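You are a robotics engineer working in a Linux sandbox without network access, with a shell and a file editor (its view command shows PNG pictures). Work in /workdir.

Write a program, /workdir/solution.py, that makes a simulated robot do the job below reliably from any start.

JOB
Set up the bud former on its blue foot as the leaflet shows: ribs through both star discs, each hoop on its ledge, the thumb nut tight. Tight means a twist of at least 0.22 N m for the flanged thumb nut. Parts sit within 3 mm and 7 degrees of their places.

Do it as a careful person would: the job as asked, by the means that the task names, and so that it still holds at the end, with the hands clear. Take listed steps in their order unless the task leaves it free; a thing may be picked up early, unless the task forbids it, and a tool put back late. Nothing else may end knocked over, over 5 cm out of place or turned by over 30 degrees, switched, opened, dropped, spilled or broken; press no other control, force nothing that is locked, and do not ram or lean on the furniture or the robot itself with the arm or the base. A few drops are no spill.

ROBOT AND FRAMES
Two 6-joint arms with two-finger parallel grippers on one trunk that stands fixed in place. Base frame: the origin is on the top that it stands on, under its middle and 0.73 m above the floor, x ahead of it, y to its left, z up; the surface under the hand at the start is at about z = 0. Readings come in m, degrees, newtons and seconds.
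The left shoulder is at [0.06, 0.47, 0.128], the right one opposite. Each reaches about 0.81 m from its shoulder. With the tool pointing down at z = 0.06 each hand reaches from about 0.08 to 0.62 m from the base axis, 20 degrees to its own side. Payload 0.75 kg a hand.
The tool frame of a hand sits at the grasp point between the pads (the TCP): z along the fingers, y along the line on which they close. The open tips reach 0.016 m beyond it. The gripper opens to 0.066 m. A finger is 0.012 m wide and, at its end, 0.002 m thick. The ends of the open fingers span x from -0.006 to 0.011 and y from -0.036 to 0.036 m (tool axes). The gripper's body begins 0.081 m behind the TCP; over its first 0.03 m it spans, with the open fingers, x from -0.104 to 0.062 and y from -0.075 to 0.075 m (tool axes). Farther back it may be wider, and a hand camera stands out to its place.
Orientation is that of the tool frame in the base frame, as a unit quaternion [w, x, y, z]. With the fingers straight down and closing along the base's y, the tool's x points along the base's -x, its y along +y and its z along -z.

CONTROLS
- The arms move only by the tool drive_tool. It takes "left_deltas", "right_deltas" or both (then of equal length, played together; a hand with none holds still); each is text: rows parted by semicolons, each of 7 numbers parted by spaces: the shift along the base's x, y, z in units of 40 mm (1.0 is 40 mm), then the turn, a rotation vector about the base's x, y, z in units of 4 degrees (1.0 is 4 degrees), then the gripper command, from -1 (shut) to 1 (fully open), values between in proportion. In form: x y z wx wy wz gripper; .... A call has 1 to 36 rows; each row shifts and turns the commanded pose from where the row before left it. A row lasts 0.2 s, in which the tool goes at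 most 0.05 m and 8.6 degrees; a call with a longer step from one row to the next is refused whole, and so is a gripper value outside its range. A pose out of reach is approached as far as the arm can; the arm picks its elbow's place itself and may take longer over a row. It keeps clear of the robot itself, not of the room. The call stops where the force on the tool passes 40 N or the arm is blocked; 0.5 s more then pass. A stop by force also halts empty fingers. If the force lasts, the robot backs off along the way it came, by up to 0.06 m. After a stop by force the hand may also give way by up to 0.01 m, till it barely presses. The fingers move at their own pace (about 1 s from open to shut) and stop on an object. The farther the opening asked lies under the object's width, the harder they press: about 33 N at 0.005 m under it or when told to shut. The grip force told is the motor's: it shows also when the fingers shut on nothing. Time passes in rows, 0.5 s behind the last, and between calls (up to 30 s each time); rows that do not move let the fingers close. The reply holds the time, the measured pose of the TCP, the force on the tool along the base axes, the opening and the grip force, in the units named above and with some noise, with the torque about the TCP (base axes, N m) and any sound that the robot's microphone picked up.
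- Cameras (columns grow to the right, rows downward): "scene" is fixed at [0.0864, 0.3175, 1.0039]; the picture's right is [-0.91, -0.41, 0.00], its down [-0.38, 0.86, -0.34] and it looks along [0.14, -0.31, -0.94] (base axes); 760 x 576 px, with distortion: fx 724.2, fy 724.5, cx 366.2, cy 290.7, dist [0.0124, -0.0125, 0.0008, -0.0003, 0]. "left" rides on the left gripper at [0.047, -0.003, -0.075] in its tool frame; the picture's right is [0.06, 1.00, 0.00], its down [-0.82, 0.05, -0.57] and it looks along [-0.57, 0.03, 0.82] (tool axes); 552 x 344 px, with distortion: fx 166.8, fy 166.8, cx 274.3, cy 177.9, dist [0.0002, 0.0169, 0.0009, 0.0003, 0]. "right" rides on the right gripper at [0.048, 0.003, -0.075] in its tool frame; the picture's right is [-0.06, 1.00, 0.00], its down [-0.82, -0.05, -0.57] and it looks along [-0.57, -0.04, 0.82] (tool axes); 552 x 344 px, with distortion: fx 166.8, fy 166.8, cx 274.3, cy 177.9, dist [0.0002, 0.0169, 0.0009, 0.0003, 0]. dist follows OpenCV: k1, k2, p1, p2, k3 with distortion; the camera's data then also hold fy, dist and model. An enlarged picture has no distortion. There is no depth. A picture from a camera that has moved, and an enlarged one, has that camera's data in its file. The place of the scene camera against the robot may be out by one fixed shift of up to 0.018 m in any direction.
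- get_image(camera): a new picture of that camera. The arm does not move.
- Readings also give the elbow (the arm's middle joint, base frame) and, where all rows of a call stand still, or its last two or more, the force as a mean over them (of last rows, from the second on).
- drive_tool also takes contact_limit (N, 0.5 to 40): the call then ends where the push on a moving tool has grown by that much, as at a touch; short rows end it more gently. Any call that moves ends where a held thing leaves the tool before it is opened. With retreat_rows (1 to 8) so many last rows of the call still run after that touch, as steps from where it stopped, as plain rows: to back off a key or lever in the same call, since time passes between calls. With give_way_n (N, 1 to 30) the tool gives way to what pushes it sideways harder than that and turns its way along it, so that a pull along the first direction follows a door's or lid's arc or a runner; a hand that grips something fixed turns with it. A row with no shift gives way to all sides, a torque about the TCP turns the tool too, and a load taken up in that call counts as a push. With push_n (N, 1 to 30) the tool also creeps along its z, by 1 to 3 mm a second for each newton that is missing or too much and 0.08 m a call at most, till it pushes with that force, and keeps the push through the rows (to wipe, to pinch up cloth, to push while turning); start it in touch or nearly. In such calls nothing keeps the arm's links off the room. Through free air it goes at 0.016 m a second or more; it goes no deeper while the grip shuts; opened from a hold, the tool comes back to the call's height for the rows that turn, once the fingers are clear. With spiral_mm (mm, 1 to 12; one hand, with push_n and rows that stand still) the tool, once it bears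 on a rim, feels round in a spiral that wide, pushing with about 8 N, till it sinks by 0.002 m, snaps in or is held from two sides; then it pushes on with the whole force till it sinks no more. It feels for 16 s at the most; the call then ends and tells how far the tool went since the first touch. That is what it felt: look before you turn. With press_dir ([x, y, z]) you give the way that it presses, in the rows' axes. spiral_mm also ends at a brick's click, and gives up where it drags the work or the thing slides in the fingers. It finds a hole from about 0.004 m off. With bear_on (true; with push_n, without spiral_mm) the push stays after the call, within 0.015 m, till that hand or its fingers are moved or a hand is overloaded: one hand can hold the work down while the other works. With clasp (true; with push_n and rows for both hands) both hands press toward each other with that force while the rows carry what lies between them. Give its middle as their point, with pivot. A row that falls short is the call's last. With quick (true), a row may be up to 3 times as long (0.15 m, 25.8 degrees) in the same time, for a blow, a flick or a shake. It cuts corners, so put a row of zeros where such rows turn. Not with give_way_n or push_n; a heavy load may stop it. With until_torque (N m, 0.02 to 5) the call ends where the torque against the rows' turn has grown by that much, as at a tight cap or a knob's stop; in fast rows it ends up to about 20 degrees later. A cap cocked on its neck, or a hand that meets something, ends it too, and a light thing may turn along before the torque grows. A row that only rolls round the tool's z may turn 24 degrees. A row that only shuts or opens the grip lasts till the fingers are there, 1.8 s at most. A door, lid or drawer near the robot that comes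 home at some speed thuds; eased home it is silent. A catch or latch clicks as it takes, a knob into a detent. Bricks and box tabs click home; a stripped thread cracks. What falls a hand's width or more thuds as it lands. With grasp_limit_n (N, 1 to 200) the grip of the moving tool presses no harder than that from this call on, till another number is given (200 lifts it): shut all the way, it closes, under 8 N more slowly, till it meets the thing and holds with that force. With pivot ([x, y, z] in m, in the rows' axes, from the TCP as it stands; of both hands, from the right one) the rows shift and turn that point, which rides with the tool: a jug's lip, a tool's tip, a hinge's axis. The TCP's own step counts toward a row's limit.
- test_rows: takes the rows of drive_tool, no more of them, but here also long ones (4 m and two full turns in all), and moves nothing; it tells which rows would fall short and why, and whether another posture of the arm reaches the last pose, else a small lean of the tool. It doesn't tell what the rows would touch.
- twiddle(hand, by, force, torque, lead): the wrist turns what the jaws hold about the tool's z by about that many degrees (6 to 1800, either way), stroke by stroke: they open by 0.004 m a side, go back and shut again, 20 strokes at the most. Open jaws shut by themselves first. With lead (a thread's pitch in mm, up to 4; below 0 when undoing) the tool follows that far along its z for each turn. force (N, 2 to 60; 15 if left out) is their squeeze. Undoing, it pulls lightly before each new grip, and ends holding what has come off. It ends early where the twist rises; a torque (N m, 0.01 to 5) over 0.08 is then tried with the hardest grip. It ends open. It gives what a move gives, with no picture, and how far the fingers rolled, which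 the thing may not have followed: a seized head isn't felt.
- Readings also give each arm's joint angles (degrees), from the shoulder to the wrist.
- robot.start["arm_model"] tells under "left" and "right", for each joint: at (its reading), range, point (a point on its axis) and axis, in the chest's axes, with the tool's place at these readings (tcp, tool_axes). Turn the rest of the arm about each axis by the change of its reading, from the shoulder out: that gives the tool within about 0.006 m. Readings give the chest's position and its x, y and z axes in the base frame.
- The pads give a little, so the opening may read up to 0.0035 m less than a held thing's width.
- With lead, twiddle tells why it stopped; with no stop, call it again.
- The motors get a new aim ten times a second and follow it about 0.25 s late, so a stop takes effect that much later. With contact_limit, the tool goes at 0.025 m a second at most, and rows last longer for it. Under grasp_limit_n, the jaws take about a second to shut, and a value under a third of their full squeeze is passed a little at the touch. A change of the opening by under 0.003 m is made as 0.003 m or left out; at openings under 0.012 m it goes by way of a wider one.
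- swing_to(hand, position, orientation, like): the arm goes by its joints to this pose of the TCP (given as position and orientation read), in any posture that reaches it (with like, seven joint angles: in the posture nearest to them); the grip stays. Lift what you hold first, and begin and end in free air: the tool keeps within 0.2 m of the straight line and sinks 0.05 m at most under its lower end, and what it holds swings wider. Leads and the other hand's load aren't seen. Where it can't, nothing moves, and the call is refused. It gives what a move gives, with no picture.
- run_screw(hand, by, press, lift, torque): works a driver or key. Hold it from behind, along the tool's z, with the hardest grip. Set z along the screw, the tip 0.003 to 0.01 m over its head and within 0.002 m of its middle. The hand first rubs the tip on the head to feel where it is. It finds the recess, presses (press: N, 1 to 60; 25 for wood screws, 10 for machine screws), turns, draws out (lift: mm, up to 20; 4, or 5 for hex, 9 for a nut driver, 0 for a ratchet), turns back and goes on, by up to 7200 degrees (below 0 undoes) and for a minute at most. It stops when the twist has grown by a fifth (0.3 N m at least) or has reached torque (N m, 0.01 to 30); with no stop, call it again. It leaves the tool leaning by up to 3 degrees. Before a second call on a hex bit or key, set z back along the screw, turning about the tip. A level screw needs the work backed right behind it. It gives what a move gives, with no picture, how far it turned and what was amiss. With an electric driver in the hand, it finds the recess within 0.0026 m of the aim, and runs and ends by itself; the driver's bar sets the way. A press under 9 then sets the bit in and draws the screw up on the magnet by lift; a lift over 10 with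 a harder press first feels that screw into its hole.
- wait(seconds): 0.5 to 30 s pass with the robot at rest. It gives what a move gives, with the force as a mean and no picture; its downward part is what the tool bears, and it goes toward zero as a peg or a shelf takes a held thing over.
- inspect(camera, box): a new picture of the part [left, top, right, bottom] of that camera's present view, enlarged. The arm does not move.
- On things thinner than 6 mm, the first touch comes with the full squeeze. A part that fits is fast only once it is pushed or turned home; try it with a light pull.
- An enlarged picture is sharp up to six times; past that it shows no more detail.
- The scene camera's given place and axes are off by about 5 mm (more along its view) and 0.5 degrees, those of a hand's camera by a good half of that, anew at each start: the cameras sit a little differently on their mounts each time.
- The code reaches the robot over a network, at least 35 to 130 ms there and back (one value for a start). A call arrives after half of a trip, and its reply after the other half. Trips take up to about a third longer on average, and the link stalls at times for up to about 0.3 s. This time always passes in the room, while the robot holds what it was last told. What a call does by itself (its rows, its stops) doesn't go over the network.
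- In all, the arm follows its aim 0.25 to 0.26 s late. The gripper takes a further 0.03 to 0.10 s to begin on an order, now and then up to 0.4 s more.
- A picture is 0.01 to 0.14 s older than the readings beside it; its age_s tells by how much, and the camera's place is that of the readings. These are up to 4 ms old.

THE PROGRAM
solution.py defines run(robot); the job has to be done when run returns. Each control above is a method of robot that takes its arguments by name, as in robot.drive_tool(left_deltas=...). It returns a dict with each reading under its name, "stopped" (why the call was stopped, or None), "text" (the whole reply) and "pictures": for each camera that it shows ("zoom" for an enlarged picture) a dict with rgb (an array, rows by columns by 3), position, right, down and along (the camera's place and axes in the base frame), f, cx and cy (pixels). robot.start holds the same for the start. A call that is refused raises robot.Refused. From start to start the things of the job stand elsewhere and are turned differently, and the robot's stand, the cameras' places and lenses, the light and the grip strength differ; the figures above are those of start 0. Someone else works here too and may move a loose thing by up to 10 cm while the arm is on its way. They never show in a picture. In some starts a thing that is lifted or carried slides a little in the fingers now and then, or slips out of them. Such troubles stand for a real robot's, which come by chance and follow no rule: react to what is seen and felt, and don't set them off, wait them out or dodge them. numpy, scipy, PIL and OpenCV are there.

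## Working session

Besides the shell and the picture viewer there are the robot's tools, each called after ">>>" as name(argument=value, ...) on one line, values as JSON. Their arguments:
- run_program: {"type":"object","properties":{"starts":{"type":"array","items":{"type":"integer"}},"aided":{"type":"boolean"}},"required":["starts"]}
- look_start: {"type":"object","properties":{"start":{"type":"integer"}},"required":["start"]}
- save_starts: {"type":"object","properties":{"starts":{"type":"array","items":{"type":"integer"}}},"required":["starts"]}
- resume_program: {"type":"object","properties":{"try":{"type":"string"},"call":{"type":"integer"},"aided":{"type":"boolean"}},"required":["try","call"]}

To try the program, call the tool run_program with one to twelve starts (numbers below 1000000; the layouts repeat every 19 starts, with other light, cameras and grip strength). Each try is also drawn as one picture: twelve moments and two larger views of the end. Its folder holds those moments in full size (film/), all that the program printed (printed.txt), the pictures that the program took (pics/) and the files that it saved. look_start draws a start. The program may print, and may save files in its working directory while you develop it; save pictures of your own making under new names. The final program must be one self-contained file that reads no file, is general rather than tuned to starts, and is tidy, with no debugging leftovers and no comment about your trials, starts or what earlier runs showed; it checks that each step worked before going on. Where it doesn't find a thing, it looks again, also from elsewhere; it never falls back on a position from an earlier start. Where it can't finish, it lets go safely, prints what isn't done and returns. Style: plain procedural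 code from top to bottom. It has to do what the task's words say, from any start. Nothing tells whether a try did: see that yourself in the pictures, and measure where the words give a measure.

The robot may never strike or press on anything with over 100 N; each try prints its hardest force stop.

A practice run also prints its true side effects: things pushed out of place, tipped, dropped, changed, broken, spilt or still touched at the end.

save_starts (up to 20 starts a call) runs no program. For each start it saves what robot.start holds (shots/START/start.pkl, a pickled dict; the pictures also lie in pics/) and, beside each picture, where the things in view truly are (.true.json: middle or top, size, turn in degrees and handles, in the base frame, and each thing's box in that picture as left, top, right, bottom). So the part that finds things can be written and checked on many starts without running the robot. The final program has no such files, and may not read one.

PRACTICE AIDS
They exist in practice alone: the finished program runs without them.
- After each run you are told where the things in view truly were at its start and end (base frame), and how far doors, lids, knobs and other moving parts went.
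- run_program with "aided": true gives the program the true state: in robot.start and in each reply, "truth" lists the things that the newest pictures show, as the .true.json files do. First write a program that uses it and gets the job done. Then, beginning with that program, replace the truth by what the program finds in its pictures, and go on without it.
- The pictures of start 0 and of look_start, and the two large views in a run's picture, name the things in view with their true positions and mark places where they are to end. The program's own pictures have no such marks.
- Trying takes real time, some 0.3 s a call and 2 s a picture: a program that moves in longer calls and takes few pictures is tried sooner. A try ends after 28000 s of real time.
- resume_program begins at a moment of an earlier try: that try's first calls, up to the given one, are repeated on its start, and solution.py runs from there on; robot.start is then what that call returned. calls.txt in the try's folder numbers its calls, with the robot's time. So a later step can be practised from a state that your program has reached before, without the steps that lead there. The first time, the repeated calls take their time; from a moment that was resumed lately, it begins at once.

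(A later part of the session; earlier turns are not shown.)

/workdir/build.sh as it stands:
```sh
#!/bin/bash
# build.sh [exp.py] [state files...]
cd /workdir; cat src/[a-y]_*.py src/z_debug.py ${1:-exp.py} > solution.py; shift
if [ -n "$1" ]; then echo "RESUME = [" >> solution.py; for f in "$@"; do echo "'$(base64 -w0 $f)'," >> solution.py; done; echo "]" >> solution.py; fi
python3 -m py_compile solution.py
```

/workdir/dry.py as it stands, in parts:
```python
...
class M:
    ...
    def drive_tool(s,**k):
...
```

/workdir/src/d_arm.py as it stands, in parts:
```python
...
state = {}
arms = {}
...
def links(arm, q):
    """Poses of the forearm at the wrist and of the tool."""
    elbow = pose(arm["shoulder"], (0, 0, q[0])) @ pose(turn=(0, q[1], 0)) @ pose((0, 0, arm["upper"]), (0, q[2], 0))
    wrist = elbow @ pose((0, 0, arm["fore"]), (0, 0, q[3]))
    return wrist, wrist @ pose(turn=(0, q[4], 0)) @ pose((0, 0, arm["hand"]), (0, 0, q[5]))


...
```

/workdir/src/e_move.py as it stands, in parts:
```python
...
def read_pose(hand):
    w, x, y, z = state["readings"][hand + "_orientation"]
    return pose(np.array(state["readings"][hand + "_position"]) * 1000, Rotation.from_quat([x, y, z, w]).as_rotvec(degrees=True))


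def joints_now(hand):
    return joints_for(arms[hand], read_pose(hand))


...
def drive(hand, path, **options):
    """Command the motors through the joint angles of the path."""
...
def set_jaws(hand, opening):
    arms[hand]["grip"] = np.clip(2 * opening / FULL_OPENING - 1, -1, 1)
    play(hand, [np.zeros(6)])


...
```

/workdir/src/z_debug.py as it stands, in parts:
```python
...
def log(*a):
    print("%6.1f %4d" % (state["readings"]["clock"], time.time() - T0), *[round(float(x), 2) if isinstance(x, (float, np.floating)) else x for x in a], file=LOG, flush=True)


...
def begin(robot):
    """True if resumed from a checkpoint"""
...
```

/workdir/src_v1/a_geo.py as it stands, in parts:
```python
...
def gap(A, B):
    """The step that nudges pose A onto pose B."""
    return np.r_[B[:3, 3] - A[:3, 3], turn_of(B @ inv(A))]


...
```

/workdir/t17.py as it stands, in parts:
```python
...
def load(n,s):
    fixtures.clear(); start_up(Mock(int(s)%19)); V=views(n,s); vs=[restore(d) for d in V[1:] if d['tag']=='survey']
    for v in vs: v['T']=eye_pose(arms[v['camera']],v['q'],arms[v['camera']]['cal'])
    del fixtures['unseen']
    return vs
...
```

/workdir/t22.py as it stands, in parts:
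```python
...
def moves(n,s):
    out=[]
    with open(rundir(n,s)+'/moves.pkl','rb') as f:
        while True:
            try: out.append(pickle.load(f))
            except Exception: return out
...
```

```bash
cd /workdir && for r in 019_start1 020_start9; do echo == $r; grep -v -E " pic |TEXT" runs/$r/log.txt | cut -c1-200 | sed -E 's/ +/ /g' | awk '{ $2=""; print}' | head -110; done
```

```text
== 019_start1
250.5  lean 0.0
256.8  NUT own 0.9 [ 0.09 -0.67 164.76 0.17 -0.01 1.79]
260.3  at [-0.51 -1.15 1.35 -0.04 -0.1 -0.05]
269.8  start [ 0.42 -0.25 3.46 0.22 -0.29 0.12] -0.01 [ 59.97 45.01 36.55 -1.98 99.02 -136.55]
270.9  shut [ 0.32 -0.25 3.36 0.22 -0.29 0.12] 28.7 0.06
278.7  turned 133.45 28.7 -0.07 [0.01 0.25 3.41] [-4.2 -7. -3.1]
278.7  NUT turned 0.92 [ 0.24 0.67 162.03 -0.34 -0.18 11.29]
290.5  start [-0.62 -0.85 1.39 0.09 -0.18 -0.01] 0.02 [ 59.97 44.97 36.8 -1.98 98.81 -136.55]
291.6  shut [-0.91 -0.35 1.51 0.2 -0.17 -0.02] 28.7 0.03
299.6  turned 133.81 28.7 -0.06 [ 1.49 -2.36 1.92] [ -8. -14.9 -13.4]
299.6  NUT turned 0.94 [ 1.36 -0.62 161.13 -0.22 -0.2 3.51]
311.2  start [ 1.17 1.06 11.18 0.68 -0.35 -0.29] 0.04 [ 59.97 44.93 37.05 -1.98 98.6 -136.55]
312.5  shut [ 1.48 0.86 13.25 0.6 -0.59 -0.28] 0.0 -0.03
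320.3  turned 133.81 0.0 -0.02 [ 1.23 -0.94 12.4 ] [ -5. -10.3 -3.4]
320.3  NUT turned 0.9 [ 1.3 -0.68 160.94 -0.38 -0.11 -0.88]
332.0  start [ 0.69 2.65 7.59 0.18 -0.06 -0.41] 0.01 [ 59.97 44.89 37.3 -1.98 98.39 -136.55]
333.1  shut [ 2.97 -0.76 7.67 -0.17 0.01 -0.76] 28.7 -0.01
340.9  turned 133.77 28.7 -0.05 [0.57 0.45 7.69] [3.4 5. 4.5]
340.9  NUT turned 0.93 [ 1.15 -0.29 160.04 -0.43 -0.07 0.08]
352.6  start [ 0.38 2.35 8.93 0.31 -0.16 -0.3 ] -0.01 [ 59.97 44.85 37.55 -1.98 98.18 -136.55]
353.7  shut [ 3.17 -0.66 8.99 -0.14 -0.22 -0.65] 28.7 0.01
361.5  turned 133.73 28.7 -0.06 [0.28 1.15 9.13] [ -7.1 -14.2 -1.3]
361.5  NUT turned 0.94 [ 0.81 0.23 159.15 -0.35 -0.1 -0.98]
372.9  start [ 0.51 4.16 13.88 0.69 -0.45 -0.39] 0.05 [ 59.97 44.82 37.79 -1.98 97.98 -136.55]
374.3  shut [ 0.82 3.86 14.38 0.69 -0.46 -0.39] 0.0 0.05
382.0  turned 133.9 0.0 -0.0 [ 0.43 3.26 17.1 ] [-2.8 -4.4 -0.3]
382.0  NUT turned 0.96 [ 0.85 0.03 159.05 -0.36 -0.02 2.54]
393.7  start [ 0.8 2.75 12.02 0.29 -0.05 -0.4 ] -0.02 [ 59.97 44.78 38.03 -1.98 97.77 -136.55]
394.9  shut [ 4.29 0.03 11.96 0. -0.44 -0.64] 28.7 -0.07
396.8  STOP the right hand was stopped: stopped in row 5 (right hand): the held thing left the tool; the commanded pose is now the measured one [ 59.95 45.81 33.28 -2.04 100.92 -106.89] 0
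left_position:  0.1328, 0.241]
left_orientation:  0.585, 0.613, -0.334]
left_contact_force:  0.3, -0.4]
left_torque:  0.04, 0.01]
left_grip_width: 
left_finger_force: 
left_joint  [36.5, -13.8, 0.0, 124.3, 73.6, 42.6, -97.4]
left_elbow:  0.4781, 0.434]
right_position:  -0.0288, 0.1985]
right_orientation:  0.993, -0.118, 0.016]
right_contact_force:  -0.4, 0.8]
right_torque:  -0.07, -0.03]
right_grip_width: 
right_finger_force: 
right_joint  [59.9, 34.6, 0.0, 44.4, -2.1, 101.0, -107.0]
right_elbow:  -0.28, 0.3411]
right  allow a turn about the tool's z of: [280.0, -60.0]
chest  [-0.0, -0.0001, 0.1281]
chest  [[1.0, 0.0, 0.0], [0.0, 1.0, 0.0], [0.0, 0.0, 1.0]]
stopped  row 5 (right hand): the held thing left the tool; the commanded pose is now the measured one
396.8  NUT stop 0.98 [ 0.79 0.17 159.13 -0.38 0. 18.96]
396.8  NUT turned 0.97 [ 0.79 0.21 159.15 -0.37 -0.02 19.02]
408.4  start [ 0.43 1.46 13.56 1.6 -0.23 0.1 ] 0.01 [ 59.97 44.75 38.27 -1.98 97.57 -136.55]
409.8  shut [ 2.33 -1.24 14.74 1.24 -0.05 0.01] 0.0 0.02
417.5  turned -70.3 0.0 -0.02 [ 2.01 0.03 15.24] [2.4 4.3 1.7]
425.3  turned -1.94 0.0 -0.04 [ 0.64 -0.66 21.14] [-11.6 -21. -10.7]
433.2  turned 65.61 0.0 -0.03 [-0.68 0.08 21.65] [ -6.9 -12.1 -3.7]
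441.0  turned 133.64 0.0 0.03 [ 0.64 1.98 16. ] [3.8 9.5 4.1]
441.0  NUT turned 0.94 [ 0.86 0.04 159.06 -0.4 -0.08 -9.74]
452.6  start [ 0.45 2.56 16.48 1.62 -0.45 -0.44] 0.04 [ 59.97 44.72 38.5 -1.98 97.36 -136.55]
454.0  shut [ 0.45 2.46 16.48 1.62 -0.45 -0.44] 0.0 -0.0
461.7  turned -69.69 0.0 0.0 [ 1.13 1.04 17.89] [-4. -6.1 -3.1]
469.5  turned -1.51 0.0 -0.04 [-0.23 0.26 22.52] [-11.2 -19.4 -9.1]
477.3  turned 66.25 0.0 -0.02 [ 0.03 0.88 22.41] [-4.6 -6.9 -2.8]
485.1  turned 134.21 0.0 0.01 [ 0.73 2.68 17.03] [3.9 8. 3.3]
485.1  NUT turned 0.95 [ 0.79 0.3 159.12 -0.38 0.06 19.24]
497.1  start [-0.35 2.86 15.95 1.05 -0.62 -1.13] -0.05 [ 59.97 44.69 38.74 -1.98 97.16 -136.55]
498.5  shut [-0.44 2.26 17.55 0.93 -0.52 -1.12] 0.0 0.01
506.2  turned -68.9 0.0 -0.05 [ 1.16 1.24 21.39] [3.1 3.2 2.9]
514.1  turned -0.73 0.0 -0.04 [ 1.11 1.05 25.37] [ -9.9 -18. -8.8]
521.9  turned 66.63 0.0 -0.0 [-0.68 0.59 25.47] [3.9 6.9 6.5]
529.6  turned 134.81 0.0 -0.04 [ 0.62 1.78 19.73] [ 6.5 11.7 6.9]
529.6  NUT turned 0.95 [ 0.78 0.31 159.11 -0.36 0.05 19.17]
541.3  start [ 0.39 2.96 21.49 1.18 -0.72 -1.45] 0.02 [ 59.97 44.66 38.97 -1.98 96.96 -136.55]
542.6  shut [ 0.79 3.36 21.4 1.31 -0.82 -1.46] 0.0 0.02
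550.4  turned -68.17 0.0 -0.06 [ 0.36 1.84 21.22] [ -7.4 -14. -8.8]
558.1  turned -0.37 0.0 -0.01 [-0.18 1.77 26.54] [ -9.5 -15.1 -6.7]
565.9  turned 67.48 0.0 -0.01 [-0.65 1.98 25.72] [-6.7 -9.6 -3.5]
573.6  turned 135.26 0.0 -0.02 [ 0.84 2.58 21.09] [2.5 2.1 1.7]
573.6  NUT turned 0.95 [ 0.78 0.25 159.09 -0.37 0.06 19.3 ]
584.8  start [-0.11 3.55 19.59 0.7 -0.66 -2.02] -0.02 [ 59.97 44.63 39.2 -1.98 96.76 -136.55]
586.1  shut [-0.12 3.85 18.68 0.71 -0.77 -2.03] 0.0 -0.03
593.9  turned -68.01 0.0 -0.05 [ 1.3 2.05 25.47] [-4.7 -7.8 -4. ]
601.7  turned -0.1 0.0 -0.04 [ 0.97 2.27 27.99] [-12.5 -22.1 -11.3]
609.4  turned 68.14 0.0 -0.02 [-0.04 2.48 24.15] [3.4 5.4 3.3]
617.2  turned 136.18 0.0 -0.04 [ 0.85 3.57 18.6 ] [11.3 17.8 8.5]
617.2  NUT turned 0.97 [ 0.78 0.34 159.13 -0.36 0.05 19.13]
619.7  CHECKPOINT snug 194
620.9  more 1 3.86 0.01 43.7 ["right joints allow a turn about the tool's z of: [30.0, -310.0]"]
622.0  more 2 4.57 0.04 43.7 ["right joints allow a turn about the tool's z of: [30.0, -310.0]"]
623.2  more 3 6.0 -0.08 43.7 ["right joints allow a turn about the tool's z of: [30.0, -310.0]"]
624.3  more 4 6.84 0.01 43.7 ["right joints allow a turn about the tool's z of: [30.0, -310.0]"]
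625.5  more 5 7.7 -0.06 43.7 ["right joints allow a turn about the tool's z of: [30.0, -320.0]"]
626.6  more 6 8.83 -0.1 43.7 ["right joints allow a turn about the tool's z of: [30.0, -320.0]"]
627.8  more 7 9.91 -0.05 43.7 ["right joints allow a turn about the tool's z of: [20.0, -320.0]"]
628.9  more 8 10.76 0.01 43.7 ["right joints allow a turn about the tool's z of: [20.0, -320.0]"]
630.1  more 9 11.53 -0.05 43.7 ["right joints allow a turn about the tool's z of: [20.0, -320.0]"]
631.2  more 10 12.93 -0.02 43.7 ["right joints allow a turn about the tool's z of: [20.0, -320.0]"]
632.4  more 11 13.77 -0.04 43.7 ["right joints allow a turn about the tool's z of: [20.0, -320.0]"]
633.5  more 12 14.88 -0.05 43.7 ["right joints allow a turn about the tool's z of: [20.0, -320.0]"]
634.7  more 13 15.72 0.02 43.7 ["right joints allow a turn about the tool's z of: [20.0, -320.0]"]
635.8  more 14 16.83 0.01 43.7 ["right joints allow a turn about the tool's z of: [20.0, -320.0]"]
637.0  more 15 17.73 -0.0 43.7 ["right joints allow a turn about the tool's z of: [20.0, -330.0]"]
638.1  more 16 18.79 -0.01 43.7 ["right joints allow a turn about the tool's z of: [20.0, -330.0]"]
639.2  more 17 19.59 0.01 43.7 ["right joints allow a turn about the tool's z of: [10.0, -330.0]"]
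640.4  more 18 21.11 0.01 43.7 ["right joints allow a turn about the tool's z of: [10.0, -330.0]"]
641.5  more 19 21.85 -0.0 43.7 ["right joints allow a turn about the tool's z of: [10.0, -330.0]"]
642.7  more 20 22.66 -0.02 43.7 ["right joints allow a turn about the tool's z of: [10.0, -330.0]"]
643.8  more 21 23.54 0.03 43.7 ["right joints allow a turn about the tool's z of: [10.0, -330.0]"]
645.0  more 22 25.01 0.03 43.7 ["right joints allow a turn about the tool's z of: [10.0, -330.0]"]
== 020_start9
264.8  lean 0.0
267.2  NUT own 0.91 [ -0.15 0.82 164.62 -0.09 -0.15 -1.04]
270.9  at [ 0.2 -0.9 -0.19 -0.22 0.34 0.26]
280.5  start [ 0.86 -1.02 -4.51 -0.13 0.2 0.15] 0.05 [ 55.16 54.04 20.76 -0.67 105.1 -135.99]
281.5  shut [-1.33 0.07 -2. 0.21 0.23 0.26] 28.7 -0.06
289.3  turned 133.62 28.7 -0.04 [ 0.67 -0.72 -1.88] [10.9 16.1 6. ]
289.3  NUT turned 0.86 [ -1.17 0.55 161.65 0.26 -0.21 -0.08]
300.5  start [ 1.06 -1.63 -0.18 -0.09 -0.25 -0.31] -0.02 [ 55.16 53.92 21.17 -0.67 104.81 -135.99]
301.7  shut [ 0.27 0.87 -0.07 0.6 -0.19 -0.08] 28.7 -0.0
309.5  turned 133.58 28.7 -0.1 [0.15 0.86 0.36] [ 1.5 4.5 -0.5]
309.5  NUT turned 0.87 [ -1.13 0.28 160.8 0.17 -0.16 0.98]
320.6  start [ 2.07 -1.62 0.77 0.12 -0. -0.2 ] 0.03 [ 55.16 53.8 21.58 -0.67 104.53 -135.99]
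321.8  shut [ 0.47 0.57 -1.14 0.24 -0.11 0.15] 29.3 0.0
329.6  turned 133.75 28.7 -0.08 [ 0.08 1.07 -0.89] [3.6 9. 0.2]
329.6  NUT turned 0.86 [ -1.03 0.05 159.84 0.15 -0.2 2.32]
340.6  start [ 2.76 -2.53 4.6 0.37 -0.21 -0.2 ] 0.0 [ 55.16 53.68 21.97 -0.67 104.25 -135.99]
342.3  shut [-0.32 0.57 5.11 0.61 -0.31 0.27] 29.0 -0.02
350.1  turned 133.55 28.7 -0.09 [0.17 0.77 5.15] [-3.9 -2.8 -0.8]
350.1  NUT turned 0.86 [ -0.85 -0.17 158.75 0.31 -0.25 4.37]
361.2  start [ 2.45 -3.62 6.94 0.25 -0.11 -0.19] -0.02 [ 55.16 53.57 22.36 -0.67 103.97 -135.99]
362.4  shut [-0.63 0.37 6.74 0.72 -0.3 0.27] 28.7 -0.02
370.2  turned 133.68 28.7 -0.11 [ 0.05 -0.04 6.97] [-5.5 -6.7 -3.5]
370.2  NUT turned 0.88 [ -0.96 -0.06 157.97 0.28 -0.26 1.16]
381.2  start [ 3.57 -1.42 -1.22 -0.23 0.08 -0.2 ] -0.01 [ 55.16 53.46 22.74 -0.67 103.69 -135.99]
382.4  shut [ 1.19 0.78 0.18 0.01 -0.01 0.15] 28.7 -0.04
390.2  turned 133.75 28.7 -0.05 [0.2 1.59 0.53] [ 6.9 12.6 3.1]
390.2  NUT turned 0.83 [ -0.94 0.09 157.01 0.39 -0.18 -0.37]
401.3  start [ 2.77 -1.82 8.11 0.27 -0.45 -0.42] -0.04 [ 55.16 53.36 23.12 -0.67 103.42 -135.99]
402.5  shut [ 0.08 0.48 8.42 0.61 -0.31 -0.07] 28.7 -0.08
410.3  turned 134.09 28.7 -0.09 [0.28 0.48 8.66] [-11.4 -15.3 -4. ]
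410.3  NUT turned 0.86 [ -0.94 0.76 156.26 0.49 -0.33 0.15]
421.5  start [ 3.27 -1.43 9.25 0.51 -0.54 -0.31] 0.08 [ 55.16 53.26 23.48 -0.67 103.16 -135.99]
422.7  shut [ 1.68 0.98 9.15 0.75 -0.64 -0.18] 28.7 -0.03
430.7  turned -69.96 28.7 -0.09 [ 1.2 -0.4 10.1] [-0.5 1. -0.4]
438.5  turned -1.81 28.7 -0.09 [-0.61 -0.61 9.69] [3.5 6.7 5.5]
446.3  turned 66.26 28.7 -0.07 [-1.09 0.8 9.5 ] [10.1 20. 14.1]
454.1  turned 134.54 28.7 -0.1 [-0.2 1.89 9.3 ] [ 6. 13. 5.6]
454.1  NUT turned 0.84 [ -0.81 0.39 155.17 0.55 -0.41 0.56]
465.2  start [ 4. -1.61 17.3 0.87 -0.75 -0.75] -0.02 [ 55.16 53.17 23.84 -0.67 102.89 -135.99]
466.6  shut [ 4.4 -1.51 16.1 0.87 -0.74 -0.75] 0.0 0.03
474.5  turned -69.37 0.0 -0.02 [ 4.19 -1.61 14.13] [-3.9 -5. -1.8]
482.4  turned -1.45 0.0 -0.06 [ 4.3 -1.8 16.23] [ 0.1 -0.9 -0.5]
490.2  turned 66.82 0.0 0.02 [ 4.32 -1.29 13.64] [-10.9 -14.2 -8.2]
498.0  turned 134.69 0.0 -0.04 [ 4.44 -1.38 14.15] [-4.9 -7.7 -3.9]
498.0  NUT turned 0.85 [ -0.94 0.03 155.12 0.31 -0.24 -2.06]
509.5  start [ 4.31 -0.5 7.55 0.23 0.01 -1.33] 0.02 [ 55.16 53.07 24.2 -0.67 102.63 -135.99]
510.5  shut [ 1.92 0.81 10.97 0.66 0.27 -1.21] 28.7 -0.02
518.7  STOP the right hand was stopped: stopped in row 25 (right hand): the held thing left the tool; the commanded pose is now the measured one [ 53.55 54.21 20.05 -1.39 105.04 -90.71] 0.0 -0
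left_position:  0.1243, 0.2388]
left_orientation:  0.56, 0.642, -0.331]
left_contact_force:  -0.4, 0.9]
left_torque:  0.0, 0.02]
left_grip_width: 
left_finger_force: 
left_joint  [35.0, -8.3, 0.0, 118.6, 71.7, 41.9, -92.6]
left_elbow:  0.461, 0.4329]
right_position:  -0.0389, 0.1887]
right_orientation:  0.951, -0.31, 0.013]
right_contact_force:  -15.6, -8.4]
right_torque:  -0.06, 0.01]
right_grip_width: 
right_finger_force: 
right_joint  [53.6, 43.1, 0.0, 31.1, -1.5, 105.2, -90.7]
right_elbow:  -0.2703, 0.3061]
right  allow a turn about the tool's z of: [260.0, -80.0]
chest  [-0.0001, 0.0001, 0.1281]
chest  [[1.0, 0.0, 0.0], [0.0, 1.0, 0.0], [0.0, 0.0, 1.0]]
stopped  row 25 (right hand): the held thing left the tool; the commanded pose is now the measured one
518.7  NUT stop 0.85 [ -0.94 0.47 155.11 0.52 -0.37 -1.8 ]
518.7  CHECKPOINT snug 178
520.4  more 1 0.88 -0.02 0.0 ["right joints allow a turn about the tool's z of: [260.0, -80.0]"]
521.6  more 2 1.62 -0.03 0.0 ["right joints allow a turn about the tool's z of: [260.0, -80.0]"]
522.8  more 3 2.99 -0.05 0.0 ["right joints allow a turn about the tool's z of: [260.0, -80.0]"]
524.0  more 4 3.99 -0.01 0.0 ["right joints allow a turn about the tool's z of: [260.0, -80.0]"]
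525.2  more 5 4.74 -0.01 0.0 ["right joints allow a turn about the tool's z of: [260.0, -90.0]"]
526.4  more 6 5.95 -0.0 0.0 ["right joints allow a turn about the tool's z of: [260.0, -90.0]"]
527.6  more 7 6.81 -0.07 0.0 ["right joints allow a turn about the tool's z of: [250.0, -90.0]"]
528.8  more 8 7.81 0.01 0.0 ["right joints allow a turn about the tool's z of: [250.0, -90.0]"]
530.0  more 9 8.81 -0.06 0.0 ["right joints allow a turn about the tool's z of: [250.0, -90.0]"]
531.2  more 10 9.8 -0.03 0.0 ["right joints allow a turn about the tool's z of: [250.0, -90.0]"]
532.4  more 11 10.86 -0.01 0.0 ["right joints allow a turn about the tool's z of: [250.0, -90.0]"]
533.6  more 12 11.83 -0.04 0.0 ["right joints allow a turn about the tool's z of: [250.0, -90.0]"]
534.8  more 13 12.97 -0.06 0.0 ["right joints allow a turn about the tool's z of: [250.0, -90.0]"]
536.0  more 14 13.82 -0.01 0.0 ["right joints allow a turn about the tool's z of: [250.0, -90.0]"]
537.2  more 15 15.02 -0.05 0.0 ["right joints allow a turn about the tool's z of: [250.0, -100.0]"]
538.6  more 16 15.98 0.01 0.0 ["right joints allow a turn about the tool's z of: [250.0, -100.0]"]
539.8  more 17 16.88 -0.03 0.0 ["right joints allow a turn about the tool's z of: [240.0, -100.0]"]
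541.0  more 18 17.74 -0.09 0.0 ["right joints allow a turn about the tool's z of: [240.0, -100.0]"]
542.2  more 19 18.95 -0.04 0.0 ["right joints allow a turn about the tool's z of: [240.0, -100.0]"]
543.4  more 20 19.76 -0.01 0.0 ["right joints allow a turn about the tool's z of: [240.0, -100.0]"]
544.6  more 21 20.99 -0.02 0.0 ["right joints allow a turn about the tool's z of: [240.0, -100.0]"]
545.8  more 22 22.01 -0.05 0.0 ["right joints allow a turn about the tool's z of: [240.0, -100.0]"]
547.0  more 23 22.91 -0.04 0.0 ["right joints allow a turn about the tool's z of: [240.0, -100.0]"]
548.2  more 24 23.88 -0.03 0.0 ["right joints allow a turn about the tool's z of: [240.0, -100.0]"]
549.4  more 25 24.67 -0.08 0.0 ["right joints allow a turn about the tool's z of: [240.0, -110.0]"]
550.6  more 26 25.88 -0.02 0.0 ["right joints allow a turn about the tool's z of: [240.0, -110.0]"]
551.8  more 27 26.66 -0.06 0.0 ["right joints allow a turn about the tool's z of: [230.0, -110.0]"]
553.0  more 28 28.06 -0.04 0.0 ["right joints allow a turn about the tool's z of: [230.0, -110.0]"]
554.2  more 29 29.09 -0.0 0.0 ["right joints allow a turn about the tool's z of: [230.0, -110.0]"]
554.2  NUT tight 0.88 [ -0.96 0.59 155.15 0.43 -0.31 -1.75]
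557.4  NUT free 0.89 [ -0.95 0.44 155.11 0.43 -0.32 -2.26]
```

```bash
cd /workdir && cat > solution.py <<'E'
import numpy as np
from scipy.spatial.transform import Rotation
np.set_printoptions(precision=2, suppress=True, linewidth=200)
def run(robot):
    f = open("log.txt", "w")
    last = [robot.start]
    def go(tag, row, n=1, rows=36, **k):
        for _ in range(n):
            r = robot.drive_tool(right_deltas="; ".join([" ".join("%.6f" % v for v in row) + " 1"] * rows), **k)
        last[0] = r
        print(tag, round(r["clock"], 1), np.array(r["right_position"]) * 1000, r["right_joint angles"], r["stopped"], file=f, flush=True)
    go("in", (0, -0.05, 0, 0, 0, -0.05))
    go("A wz .004 x180 = 2.9deg", (0, 0, 0, 0, 0, -0.004), 5)
    go("C y .004 x108 = 17mm", (0, -0.004, 0, 0, 0, 0), 3)
    go("D y .0004 x360 = 5.8mm", (0, -0.0004, 0, 0, 0, 0), 10)
    w, x, y, z = last[0]["right_orientation"]
    ax = Rotation.from_quat([x, y, z, w]).as_matrix()[:, 2]
    for k in range(4):
        go("E roll + y 2.9mm", (0, -0.002, 0, *ax * (-0.9 if k % 2 == 0 else 0.9)))
    for k in range(6):
        go("G roll", (0, 0, 0, *ax * (-0.9 if k % 2 == 0 else 0.9)))
    for k in range(10):
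        go("F roll until", (0, 0, 0, *ax * (-0.47 if k % 2 == 0 else 0.47)), until_torque=0.25)
    for k in range(6):
        go("H roll until + y 2.9", (0, -0.002, 0, *ax * (-0.47 if k % 2 == 0 else 0.47)), until_torque=0.25)
E
ls runs/019_start1; head -5 runs/019_start1/calls.txt
```

```text
calls.txt
film
film.png
log.txt
moves.pkl
pics
printed.txt
solution.py
state_194.pkl
views.pkl
1 5.2 s drive_tool
2 11.6 s drive_tool
3 12.4 s drive_tool
4 18.4 s drive_tool
5 18.4 s inspect
```

>>> run_program(starts=[0])

```text
start 0: the program ran to its end; ended at 352 s after 45 calls; force stops 0; side effects: none; picture: runs/021_start0/film.png
truly, at the start (base frame, m): plywood rib middle [0.228, 0.115, 0.082], turned -93.0 degrees; plywood rib middle [0.264, 0.113, 0.082], turned -93.0 degrees; plywood rib middle [0.3, 0.112, 0.082], turned -93.0 degrees; plywood rib middle [0.336, 0.11, 0.082], turned -93.0 degrees; plywood rib middle [0.372, 0.108, 0.082], turned -93.0 degrees; plywood rib middle [0.408, 0.107, 0.082], turned -93.0 degrees; plywood rib middle [0.444, 0.105, 0.082], turned -93.0 degrees; plywood rib middle [0.48, 0.103, 0.082], turned -93.0 degrees; short sleeve middle [0.127, 0.013, 0.018], turned 45.0 degrees; wide star disc middle [0.259, 0.253, 0.028], turned -162.0 degrees; long sleeve middle [0.144, 0.294, 0.026], turned -108.0 degrees; narrow star disc middle [0.454, 0.316, 0.028], turned -162.0 degrees; large former hoop middle [0.192, -0.232, 0.03], turned 176.0 degrees; middle former hoop middle [0.35, -0.244, 0.03], turned 176.0 degrees; small former hoop middle [0.192, -0.232, 0.03], turned 176.0 degrees; flanged thumb nut middle [0.458, 0.016, 0.01], turned 96.0 degrees
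truly, at the end (base frame, m): plywood rib middle [0.228, 0.115, 0.082], turned -93.0 degrees; plywood rib middle [0.264, 0.113, 0.082], turned -93.0 degrees; plywood rib middle [0.3, 0.112, 0.082], turned -93.0 degrees; plywood rib middle [0.336, 0.11, 0.082], turned -93.0 degrees; plywood rib middle [0.372, 0.108, 0.082], turned -93.0 degrees; plywood rib middle [0.408, 0.107, 0.082], turned -93.0 degrees; plywood rib middle [0.444, 0.105, 0.082], turned -93.0 degrees; plywood rib middle [0.48, 0.103, 0.082], turned -93.0 degrees; short sleeve middle [0.127, 0.013, 0.018], turned 45.0 degrees; wide star disc middle [0.259, 0.253, 0.028], turned -162.0 degrees; long sleeve middle [0.144, 0.294, 0.026], turned -108.0 degrees; narrow star disc middle [0.454, 0.316, 0.028], turned -162.0 degrees; large former hoop middle [0.192, -0.232, 0.03], turned 176.0 degrees; middle former hoop middle [0.35, -0.244, 0.03], turned 176.0 degrees; small former hoop middle [0.192, -0.232, 0.03], turned 176.0 degrees; flanged thumb nut middle [0.458, 0.016, 0.01], turned 96.0 degrees
```

```bash
cd /workdir && cat runs/021_start0/log.txt
```

```text
in 7.8 [ 345.6 -152.5  210.5] [48.0, 14.6, 0.0, 74.1, 0.1, 93.1, 54.7] None
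A wz .004 x180 = 2.9deg 46.9 [ 345.1 -154.4  214.3] [47.9, 13.8, 0.0, 74.5, 0.0, 92.8, 58.2] None
C y .004 x108 = 17mm 70.4 [ 345.2 -173.9  211.3] [46.0, 11.3, 0.0, 78.7, 0.1, 91.8, 56.6] None
D y .0004 x360 = 5.8mm 148.6 [ 344.4 -176.1  218.8] [45.9, 10.2, 0.0, 78.6, 0.1, 92.0, 56.6] None
E roll + y 2.9mm 156.4 [ 344.  -180.2  223.5] [44.9, 10.5, 0.0, 77.4, 1.3, 94.2, -73.6] None
E roll + y 2.9mm 164.2 [ 345.5 -182.3  212.4] [45.2, 10.2, 0.0, 80.0, 0.1, 91.6, 55.8] None
E roll + y 2.9mm 172.2 [ 343.5 -187.9  219.5] [44.2, 10.0, 0.0, 78.9, 1.3, 94.2, -74.4] None
E roll + y 2.9mm 180.1 [ 346.1 -189.2  212.7] [44.3, 9.1, 0.0, 81.3, 0.2, 91.1, 54.7] None
G roll 187.9 [ 343.4 -192.3  221.4] [43.8, 9.0, 0.0, 79.9, 1.2, 93.7, -74.5] None
G roll 195.7 [ 345.9 -189.1  213.3] [44.3, 8.9, 0.0, 81.5, 0.4, 90.9, 54.8] None
G roll 203.5 [ 342.9 -192.   220.8] [43.9, 8.9, 0.0, 80.2, 1.1, 93.4, -74.4] None
G roll 211.3 [ 345.5 -190.8  214.4] [44.2, 8.8, 0.0, 81.5, 0.2, 91.2, 54.7] None
G roll 219.2 [ 343.4 -191.9  223. ] [43.8, 8.9, 0.0, 79.7, 1.4, 93.7, -74.8] None
G roll 227.0 [ 346.1 -190.2  215.2] [44.2, 8.8, 0.0, 81.3, 0.3, 91.2, 54.9] None
F roll until 234.8 [ 343.5 -191.1  218.3] [43.9, 8.7, 0.0, 80.9, 1.2, 92.4, -13.0] None
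F roll until 242.6 [ 344.9 -189.9  215.6] [44.4, 8.6, 0.0, 81.5, 0.1, 91.1, 54.9] None
F roll until 250.4 [ 344.7 -191.7  220.3] [43.6, 8.5, 0.0, 80.7, 1.4, 92.3, -13.1] None
F roll until 258.3 [ 345.3 -190.8  215.8] [44.3, 8.4, 0.0, 81.7, 0.3, 90.9, 54.9] None
F roll until 266.1 [ 343.2 -191.2  220.6] [43.9, 8.4, 0.0, 80.8, 1.3, 92.3, -12.8] None
F roll until 273.9 [ 345.1 -191.1  217. ] [44.3, 8.3, 0.0, 81.6, 0.3, 91.1, 54.8] None
F roll until 281.7 [ 343.  -191.2  219.6] [43.9, 8.3, 0.0, 81.1, 1.3, 92.0, -12.9] None
F roll until 289.5 [ 344.8 -190.2  216.8] [44.4, 8.2, 0.0, 81.7, 0.3, 90.9, 54.7] None
F roll until 297.4 [ 343.5 -191.6  221.2] [43.9, 8.2, 0.0, 80.9, 1.1, 92.2, -12.8] None
F roll until 305.2 [ 345.2 -190.4  217.8] [44.4, 8.2, 0.0, 81.6, 0.2, 90.8, 54.8] None
H roll until + y 2.9 313.0 [ 343.7 -194.6  218.6] [43.5, 8.1, 0.0, 81.6, 1.3, 92.1, -13.0] None
H roll until + y 2.9 320.9 [ 346.1 -197.1  213.4] [43.6, 8.0, 0.0, 82.7, 0.2, 90.9, 53.9] None
H roll until + y 2.9 328.7 [ 344.9 -202.1  214. ] [42.5, 7.8, 0.0, 82.9, 1.5, 91.8, -14.0] None
H roll until + y 2.9 336.6 [ 345.9 -203.9  212.7] [42.8, 7.0, 0.0, 84.2, 0.2, 90.3, 53.3] None
H roll until + y 2.9 344.4 [ 344.5 -207.4  214.1] [42.1, 6.8, 0.0, 84.1, 1.3, 91.3, -14.6] None
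H roll until + y 2.9 352.2 [ 345.8 -210.3  213.4] [42.1, 6.2, 0.0, 85.1, 0.3, 90.3, 52.5] None
```

```bash
cd /workdir && cat > solution.py <<'E'
import numpy as np
from scipy.spatial.transform import Rotation
np.set_printoptions(precision=2, suppress=True, linewidth=200)
def run(robot):
    f = open("log.txt", "w")
    last = [robot.start]
    def go(tag, rows, **k):
        for i in range(0, len(rows), 36):
            r = robot.drive_tool(right_deltas="; ".join(" ".join("%.6f" % v for v in row) + " 1" for row in rows[i:i + 36]), **k)
        last[0] = r
        print(tag, round(r["clock"], 1), np.array(r["right_position"]) * 1000, r["right_joint angles"], r["stopped"], file=f, flush=True)
    go("in", [(0, -0.05, 0, 0, 0, 1.0)] * 36)
    for k in range(3):
        go("big", [(0, 0, 0, 0, 0, -2.0)] * 24)
        go("small", [(0, 0, 0, 0, 0, 2 / 3)] * 72)
    for k in range(3):
        go("big", [(0, 0, 0, 0, 0, -2.0)] * 24)
        go("small until", [(0, 0, 0, 0, 0, 2 / 3)] * 72, until_torque=0.25)
    go("mid", [(0, 0, 0, 0, 0, -1.0)] * 24)
    for k in range(3):
        go("up big, down small", ([(0, 0, 0.5, 0, 0, -1.5)] + [(0, 0, -0.5 / 11, 0, 0, 1.5 / 11)] * 11) * 3)
    for k in range(3):
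        go("up big, down roll", [(0, 0, 0.5, 0, 0, -1.5)] + [(0, 0, -0.5 / 34, 0, 0, -1.5)] * 16 + [(0, 0, -0.5 / 34, 0, 0, 1.5 * 17 / 18)] * 18)
    for k in range(4):
        go("still", [(0, 0, 0, 0, 0, 0)] * 108)
E
```

```text
(no output)
```

>>> run_program(starts=[0])

```text
start 0: the program ran to its end; ended at 280 s after 38 calls; force stops 0; side effects: none; picture: runs/022_start0/film.png
truly, at the start (base frame, m): plywood rib middle [0.228, 0.115, 0.082], turned -93.0 degrees; plywood rib middle [0.264, 0.113, 0.082], turned -93.0 degrees; plywood rib middle [0.3, 0.112, 0.082], turned -93.0 degrees; plywood rib middle [0.336, 0.11, 0.082], turned -93.0 degrees; plywood rib middle [0.372, 0.108, 0.082], turned -93.0 degrees; plywood rib middle [0.408, 0.107, 0.082], turned -93.0 degrees; plywood rib middle [0.444, 0.105, 0.082], turned -93.0 degrees; plywood rib middle [0.48, 0.103, 0.082], turned -93.0 degrees; short sleeve middle [0.127, 0.013, 0.018], turned 45.0 degrees; wide star disc middle [0.259, 0.253, 0.028], turned -162.0 degrees; long sleeve middle [0.144, 0.294, 0.026], turned -108.0 degrees; narrow star disc middle [0.454, 0.316, 0.028], turned -162.0 degrees; large former hoop middle [0.192, -0.232, 0.03], turned 176.0 degrees; middle former hoop middle [0.35, -0.244, 0.03], turned 176.0 degrees; small former hoop middle [0.192, -0.232, 0.03], turned 176.0 degrees; flanged thumb nut middle [0.458, 0.016, 0.01], turned 96.0 degrees
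truly, at the end (base frame, m): plywood rib middle [0.228, 0.115, 0.082], turned -93.0 degrees; plywood rib middle [0.264, 0.113, 0.082], turned -93.0 degrees; plywood rib middle [0.3, 0.112, 0.082], turned -93.0 degrees; plywood rib middle [0.336, 0.11, 0.082], turned -93.0 degrees; plywood rib middle [0.372, 0.108, 0.082], turned -93.0 degrees; plywood rib middle [0.408, 0.107, 0.082], turned -93.0 degrees; plywood rib middle [0.444, 0.105, 0.082], turned -93.0 degrees; plywood rib middle [0.48, 0.103, 0.082], turned -93.0 degrees; short sleeve middle [0.127, 0.013, 0.018], turned 45.0 degrees; wide star disc middle [0.259, 0.253, 0.028], turned -162.0 degrees; long sleeve middle [0.144, 0.294, 0.026], turned -108.0 degrees; narrow star disc middle [0.454, 0.316, 0.028], turned -162.0 degrees; large former hoop middle [0.192, -0.232, 0.03], turned 176.0 degrees; middle former hoop middle [0.35, -0.244, 0.03], turned 176.0 degrees; small former hoop middle [0.192, -0.232, 0.03], turned 176.0 degrees; flanged thumb nut middle [0.458, 0.016, 0.01], turned 96.0 degrees
```

```bash
cd /workdir && cat runs/022_start0/log.txt
```

```text
in 7.8 [ 346.1 -151.7  210.6] [47.8, 15.8, 0.0, 72.4, 0.4, 94.9, -95.8] None
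big 13.2 [ 346.1 -153.   210.1] [48.2, 14.6, 0.0, 74.2, -0.5, 93.0, 95.7] None
small 28.9 [ 344.6 -155.2  216.9] [47.8, 14.3, 0.0, 73.3, 0.1, 94.4, -95.9] None
big 34.3 [ 346.1 -154.   213.8] [47.9, 14.2, 0.0, 74.1, -0.2, 93.2, 95.4] None
small 49.9 [ 343.7 -155.8  218.6] [47.8, 14.0, 0.0, 73.4, 0.4, 94.5, -96.6] None
big 55.3 [ 345.1 -154.4  215.2] [48.1, 13.9, 0.0, 74.1, -0.4, 93.2, 95.3] None
small 71.0 [ 344.3 -156.   219.6] [47.7, 13.9, 0.0, 73.4, 0.2, 94.4, -96.8] None
big 76.4 [ 345.4 -154.6  215.4] [47.9, 13.8, 0.0, 74.2, -0.1, 93.0, 94.8] None
small until 92.0 [ 344.4 -155.8  220.4] [47.7, 13.8, 0.0, 73.4, 0.3, 94.3, -97.0] None
big 97.5 [ 345.2 -154.7  216.5] [47.9, 13.7, 0.0, 74.1, -0.1, 93.2, 94.5] None
small until 113.1 [ 344.1 -156.1  220.3] [47.7, 13.7, 0.0, 73.5, 0.2, 94.3, -97.3] None
big 118.5 [ 345.2 -155.   217.1] [48.0, 13.7, 0.0, 74.2, -0.3, 93.2, 94.4] None
small until 134.2 [ 344.  -155.7  222. ] [47.8, 13.6, 0.0, 73.3, 0.3, 94.4, -97.4] None
mid 139.6 [ 344.7 -154.3  219.6] [47.7, 13.7, 0.0, 73.7, 0.6, 93.7, -2.1] None
up big, down small 147.4 [ 344.4 -154.1  220.9] [47.7, 13.7, 0.0, 73.4, 0.6, 93.9, -1.6] None
up big, down small 155.2 [ 344.8 -154.7  219.5] [47.6, 13.7, 0.0, 73.7, 0.6, 93.6, -2.0] None
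up big, down small 163.0 [ 345.  -154.5  223. ] [47.6, 13.7, 0.0, 73.1, 0.6, 94.2, -1.9] None
up big, down roll 170.7 [ 343.6 -154.   220.8] [47.8, 13.6, 0.0, 73.5, 0.6, 93.9, -1.9] None
up big, down roll 178.3 [ 345.4 -154.1  222. ] [47.7, 13.6, 0.0, 73.3, 0.5, 93.8, -2.1] None
up big, down roll 185.9 [ 343.6 -154.1  217. ] [47.8, 13.6, 0.0, 74.3, 0.5, 93.2, -1.9] None
still 209.4 [ 343.  -154.8  217. ] [47.9, 13.4, 0.0, 74.6, 0.4, 93.1, -2.0] None
still 232.8 [ 342.9 -154.8  217.5] [47.9, 13.3, 0.0, 74.6, 0.4, 93.0, -2.0] None
still 256.3 [ 343.1 -155.2  218. ] [47.9, 13.2, 0.0, 74.6, 0.4, 93.0, -2.0] None
still 279.7 [ 343.  -155.2  218.5] [47.9, 13.2, 0.0, 74.6, 0.4, 93.0, -2.0] None
```

```bash
cd /workdir && python3 - <<'E'
from dev import *
for r in ('019_start1','020_start9'):
  f=open(f'runs/{r}/moves.pkl','rb')
  while True:
    try: m=pickle.load(f)
    except Exception: break
    print(round(m['clock']),m['free'],'goal',m['path'][-1][1:5],'bef-goal',(m['before']-m['path'][-1])[:5],'aft-goal',(m['after']-m['path'][-1]),'true-goal',(m['true']-m['path'][-1]),m['force'])
E
```

```text
257 True goal [33.23 51.67 -1.98 83.69] bef-goal [  0.33  14.52 -28.67  -0.25  25.58] aft-goal [ 0.02 -0.24  0.37  0.06 -0.27  0.11] true-goal [ 0.44 -0.98  0.95 -1.44 -1.08  0.79] [-3.1, -5.4, -4.5]
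260 True goal [45.01 36.55 -1.98 99.02] bef-goal [  0.07 -12.02  15.49   0.06 -15.6 ] aft-goal [ 0.02 -0.35  0.34 -0.11 -0.01  0.05] true-goal [ 0.38 -1.    0.74 -1.34 -0.86  0.33] [-4.6, -8.5, -4.5]
270 False goal [45.01 36.55 -1.98 99.02] bef-goal [ 0.02 -0.35  0.34 -0.11 -0.01] aft-goal [-0.   -0.21 -0.31 -0.14  0.18 -0.15] true-goal [-0.31 -3.18  4.5   0.45 -4.73 -0.08] [7.8, 13.7, 7.9]
290 False goal [44.97 36.8  -1.98 98.81] bef-goal [ 0.06 -0.39  0.01 -0.12 -0.19] aft-goal [ 0.05 -0.45  0.5  -0.11 -0.23  0.05] true-goal [-0.31 -3.16  4.47  0.45 -4.71 -0.09] [-5.7, -10.2, -6.4]
311 False goal [44.93 37.05 -1.98 98.6 ] bef-goal [-0.21 -0.18 -0.04 -0.15  0.35] aft-goal [-0.07  0.19 -2.49  0.05  1.53  0.23] true-goal [-0.31 -3.14  4.43  0.45 -4.7  -0.09] [-10.8, -17.8, -8.4]
332 False goal [44.89 37.3  -1.98 98.39] bef-goal [-0.37 -0.47 -1.64 -0.18  1.09] aft-goal [ 0.07  0.99 -3.18  0.04  2.01  0.48] true-goal [-0.31 -3.12  4.4   0.45 -4.68 -0.09] [-5.3, -8.7, -6.5]
353 False goal [44.85 37.55 -1.98 98.18] bef-goal [ 0.03  1.   -3.21 -0.13  2.58] aft-goal [ 0.09  0.73 -2.99  0.02  1.91  0.39] true-goal [-0.31 -3.1   4.37  0.45 -4.67 -0.09] [-7.3, -12.1, -7.5]
373 False goal [44.82 37.79 -1.98 97.98] bef-goal [ 0.13  1.19 -3.81 -0.24  3.  ] aft-goal [ 0.2   0.99 -4.39 -0.04  2.58  0.59] true-goal [-0.31 -3.09  4.33  0.45 -4.65 -0.09] [-3.7, -6.2, -3.8]
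394 False goal [44.78 38.03 -1.98 97.77] bef-goal [ 0.19  1.1  -5.14 -0.16  3.25] aft-goal [ 0.04  1.14 -4.29  0.11  2.88  0.46] true-goal [-0.31 -3.07  4.3   0.45 -4.64 -0.1 ] [-3.3, -6.5, -5.8]
408 False goal [44.75 38.27 -1.98 97.57] bef-goal [-0.03  0.91 -4.6  -0.05  3.11] aft-goal [-0.2  -0.56 -1.63  0.64  0.7  -0.22] true-goal [-0.   -1.47 -0.45 -0.01  0.    0.  ] [-1.2, -2.4, -2.3]
453 False goal [44.72 38.5  -1.98 97.36] bef-goal [-0.44  1.6  -5.87  1.37  4.44] aft-goal [-0.07 -0.28 -2.68  0.45  1.34  0.44] true-goal [ 0.   -1.47 -0.45 -0.01  0.   -0.  ] [2.6, 5.8, 2.1]
497 False goal [44.69 38.74 -1.98 97.16] bef-goal [-0.33  1.65 -6.14  1.11  4.48] aft-goal [ 0.2   0.07 -3.18 -0.01  1.89  1.33] true-goal [-0.   -1.47 -0.45 -0.01  0.   -0.  ] [-4.8, -6.9, -5.7]
541 False goal [44.66 38.97 -1.98 96.96] bef-goal [-0.19  1.33 -6.09  0.62  4.58] aft-goal [ 0.15  0.33 -4.71 -0.04  3.    1.59] true-goal [ 0.   -1.47 -0.45 -0.01  0.   -0.  ] [-8.4, -13.8, -9.4]
585 False goal [44.63 39.2  -1.98 96.76] bef-goal [-0.26  1.6  -6.83  0.86  5.03] aft-goal [ 0.3   0.78 -5.13 -0.23  3.41  2.28] true-goal [ 0.   -1.47 -0.45 -0.01  0.   -0.  ] [3.6, 7.6, 3.4]
655 False goal [ 48.5   24.4   -0.62 106.61] bef-goal [0. 0. 0. 0. 0.] aft-goal [ -0.01   4.44 -13.89   0.22   8.09   2.63] true-goal [-0.   -1.48 -0.43 -0.   -0.   -0.  ] [-1.8, -2.5, 0.4]
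267 True goal [39.1  42.56 -0.67 86.25] bef-goal [ 0.81  1.26 -5.26 -2.06  5.28] aft-goal [-0.21 -0.18  0.38  0.04 -0.47 -0.22] true-goal [ 0.28 -0.97  0.45 -0.97 -0.62  0.21] [4.4, 5.0, 2.2]
271 True goal [ 54.04  20.76  -0.67 105.1 ] bef-goal [ -0.28 -15.12  22.18   0.04 -19.32] aft-goal [-0.13  0.32 -0.56  0.15  0.61 -0.34] true-goal [ 0.34 -1.03  0.28 -0.94 -0.4  -0.02] [-9.2, -12.0, -7.8]
280 False goal [ 54.04  20.76  -0.67 105.1 ] bef-goal [-0.13  0.32 -0.56  0.15  0.61] aft-goal [-0.17 -0.35  1.53  0.09 -0.96 -0.3 ] true-goal [-0.08 -4.26  6.27  0.21 -5.15 -0.13] [15.1, 22.2, 10.7]
300 False goal [ 53.92  21.17  -0.67 104.81] bef-goal [-0.09 -0.48  1.24 -0.05 -0.84] aft-goal [-0.1  -0.49  0.94 -0.27 -0.52  0.15] true-goal [-0.08 -4.2   6.16  0.21 -5.1  -0.13] [-2.5, -3.9, -2.7]
321 False goal [ 53.8   21.58  -0.67 104.53] bef-goal [-0.06 -0.81  1.51  0.02 -1.35] aft-goal [-0.31 -0.13  0.09  0.07 -0.06 -0.09] true-goal [-0.08 -4.15  6.06  0.21 -5.05 -0.13] [10.3, 15.8, 7.2]
341 False goal [ 53.68  21.97  -0.67 104.25] bef-goal [-0.16 -0.17  0.47  0.05 -0.62] aft-goal [-0.41 -0.36 -0.25  0.04  0.18 -0.2 ] true-goal [-0.08 -4.1   5.96  0.21 -5.   -0.13] [-11.0, -16.2, -8.9]
361 False goal [ 53.57  22.36  -0.67 103.97] bef-goal [-0.38 -0.35 -0.36  0.25 -0.08] aft-goal [-0.46 -0.31 -0.79  0.06  0.84 -0.25] true-goal [-0.08 -4.05  5.86  0.21 -4.96 -0.14] [-2.3, -3.8, -2.4]
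381 False goal [ 53.46  22.74  -0.67 103.69] bef-goal [-0.28 -0.72 -0.07  0.14  0.12] aft-goal [-0.37  0.67 -1.   -0.07  0.56 -0.19] true-goal [-0.08 -4.    5.77  0.21 -4.91 -0.14] [12.9, 17.8, 7.0]
401 False goal [ 53.36  23.12  -0.67 103.42] bef-goal [-0.3   1.04 -2.02  0.19  1.  ] aft-goal [-0.28  0.23 -2.03 -0.22  1.31  0.09] true-goal [-0.08 -3.96  5.69  0.21 -4.87 -0.14] [-10.7, -15.8, -9.4]
422 False goal [ 53.26  23.48  -0.67 103.16] bef-goal [-0.12  0.36 -2.38  0.26  1.47] aft-goal [-0.32  0.23 -2.24 -0.15  1.28 -0.05] true-goal [-0.08 -3.92  5.6   0.21 -4.83 -0.14] [9.6, 12.2, 8.5]
465 False goal [ 53.17  23.84  -0.67 102.89] bef-goal [-0.19  0.83 -3.29  0.14  1.92] aft-goal [-0.41  0.78 -4.86 -0.11  2.93  0.31] true-goal [-0.08 -3.88  5.52  0.21 -4.79 -0.14] [-11.8, -15.5, -7.2]
510 False goal [ 53.07  24.2   -0.67 102.63] bef-goal [-0.39  2.13 -6.75 -0.21  4.33] aft-goal [-0.46  1.58 -4.4   0.14  2.64  0.91] true-goal [-0.08 -3.84  5.45  0.21 -4.75 -0.14] [10.8, 15.2, 7.0]
556 False goal [ 53.51  18.71  -2.12 105.58] bef-goal [0. 0. 0. 0. 0.] aft-goal [ 0.19  0.09 -0.55 -0.83  0.18 -0.07] true-goal [-0.   -1.53 -0.43 -0.01 -0.01 -0.  ] [-1.8, -3.2, -6.7]
```

```bash
cd /workdir && cat > exp.py <<'E'


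def run(robot):
    begin(robot)
    hand = "right"; arm = arms[hand]
    q0 = np.array([50., 42, 37, 0, 101, -96])
    e5 = np.eye(6)[5]
    def say(tag, q):
        r = state["readings"]
        log(tag, joints_now(hand) - q, gap(links(arm, q)[1], read_pose(hand))[:3], np.array(r[hand + "_contact_force"]), np.array(r[hand + "_torque"]))
    drive(hand, np.linspace(joints_now(hand), q0, 30)); say("in", q0)
    for k in range(3):
        for j in range(8):
            drive(hand, [q0 + e5 * 4 * (6 * j + i + 1) for i in range(6)])
        say("fwd 8 calls", q0 + 192 * e5)
        drive(hand, [q0 + e5 * 4 * (47 - i) for i in range(48)]); say("back 2 calls", q0)
    for k in range(6):
        drive(hand, [q0 + e5 * 7.9 * (i + 1) for i in range(12)])
        drive(hand, [q0 + e5 * 7.9 / 3 * (35 - i) for i in range(36)]); say("big fwd, small back", q0)
    for k in range(3):
        drive(hand, [q0 + e5 * 7.5 * (i + 1) for i in range(36)], until_torque=0.25); say("until", q0 + 270 * e5)
        set_jaws(hand, 44)
        drive(hand, [q0 + e5 * 7.5 * (35 - i) for i in range(36)]); say("back", q0)
        set_jaws(hand, 0)
    for k in range(3):
        drive(hand, [q0 + e5 * 7.5 * (i + 1) for i in range(36)]); say("fwd", q0 + 270 * e5)
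        drive(hand, [q0 + e5 * 7.5 * (35 - i) + np.array([0, -2.5, -2, 0, 1, 0]) * (35 - i) / 35 for i in range(36)]); say("jump back", q0)
    for k in range(3):
        drive(hand, [q0] * 72); say("still", q0)
E
./build.sh exp.py
```

```text
(no output)
```

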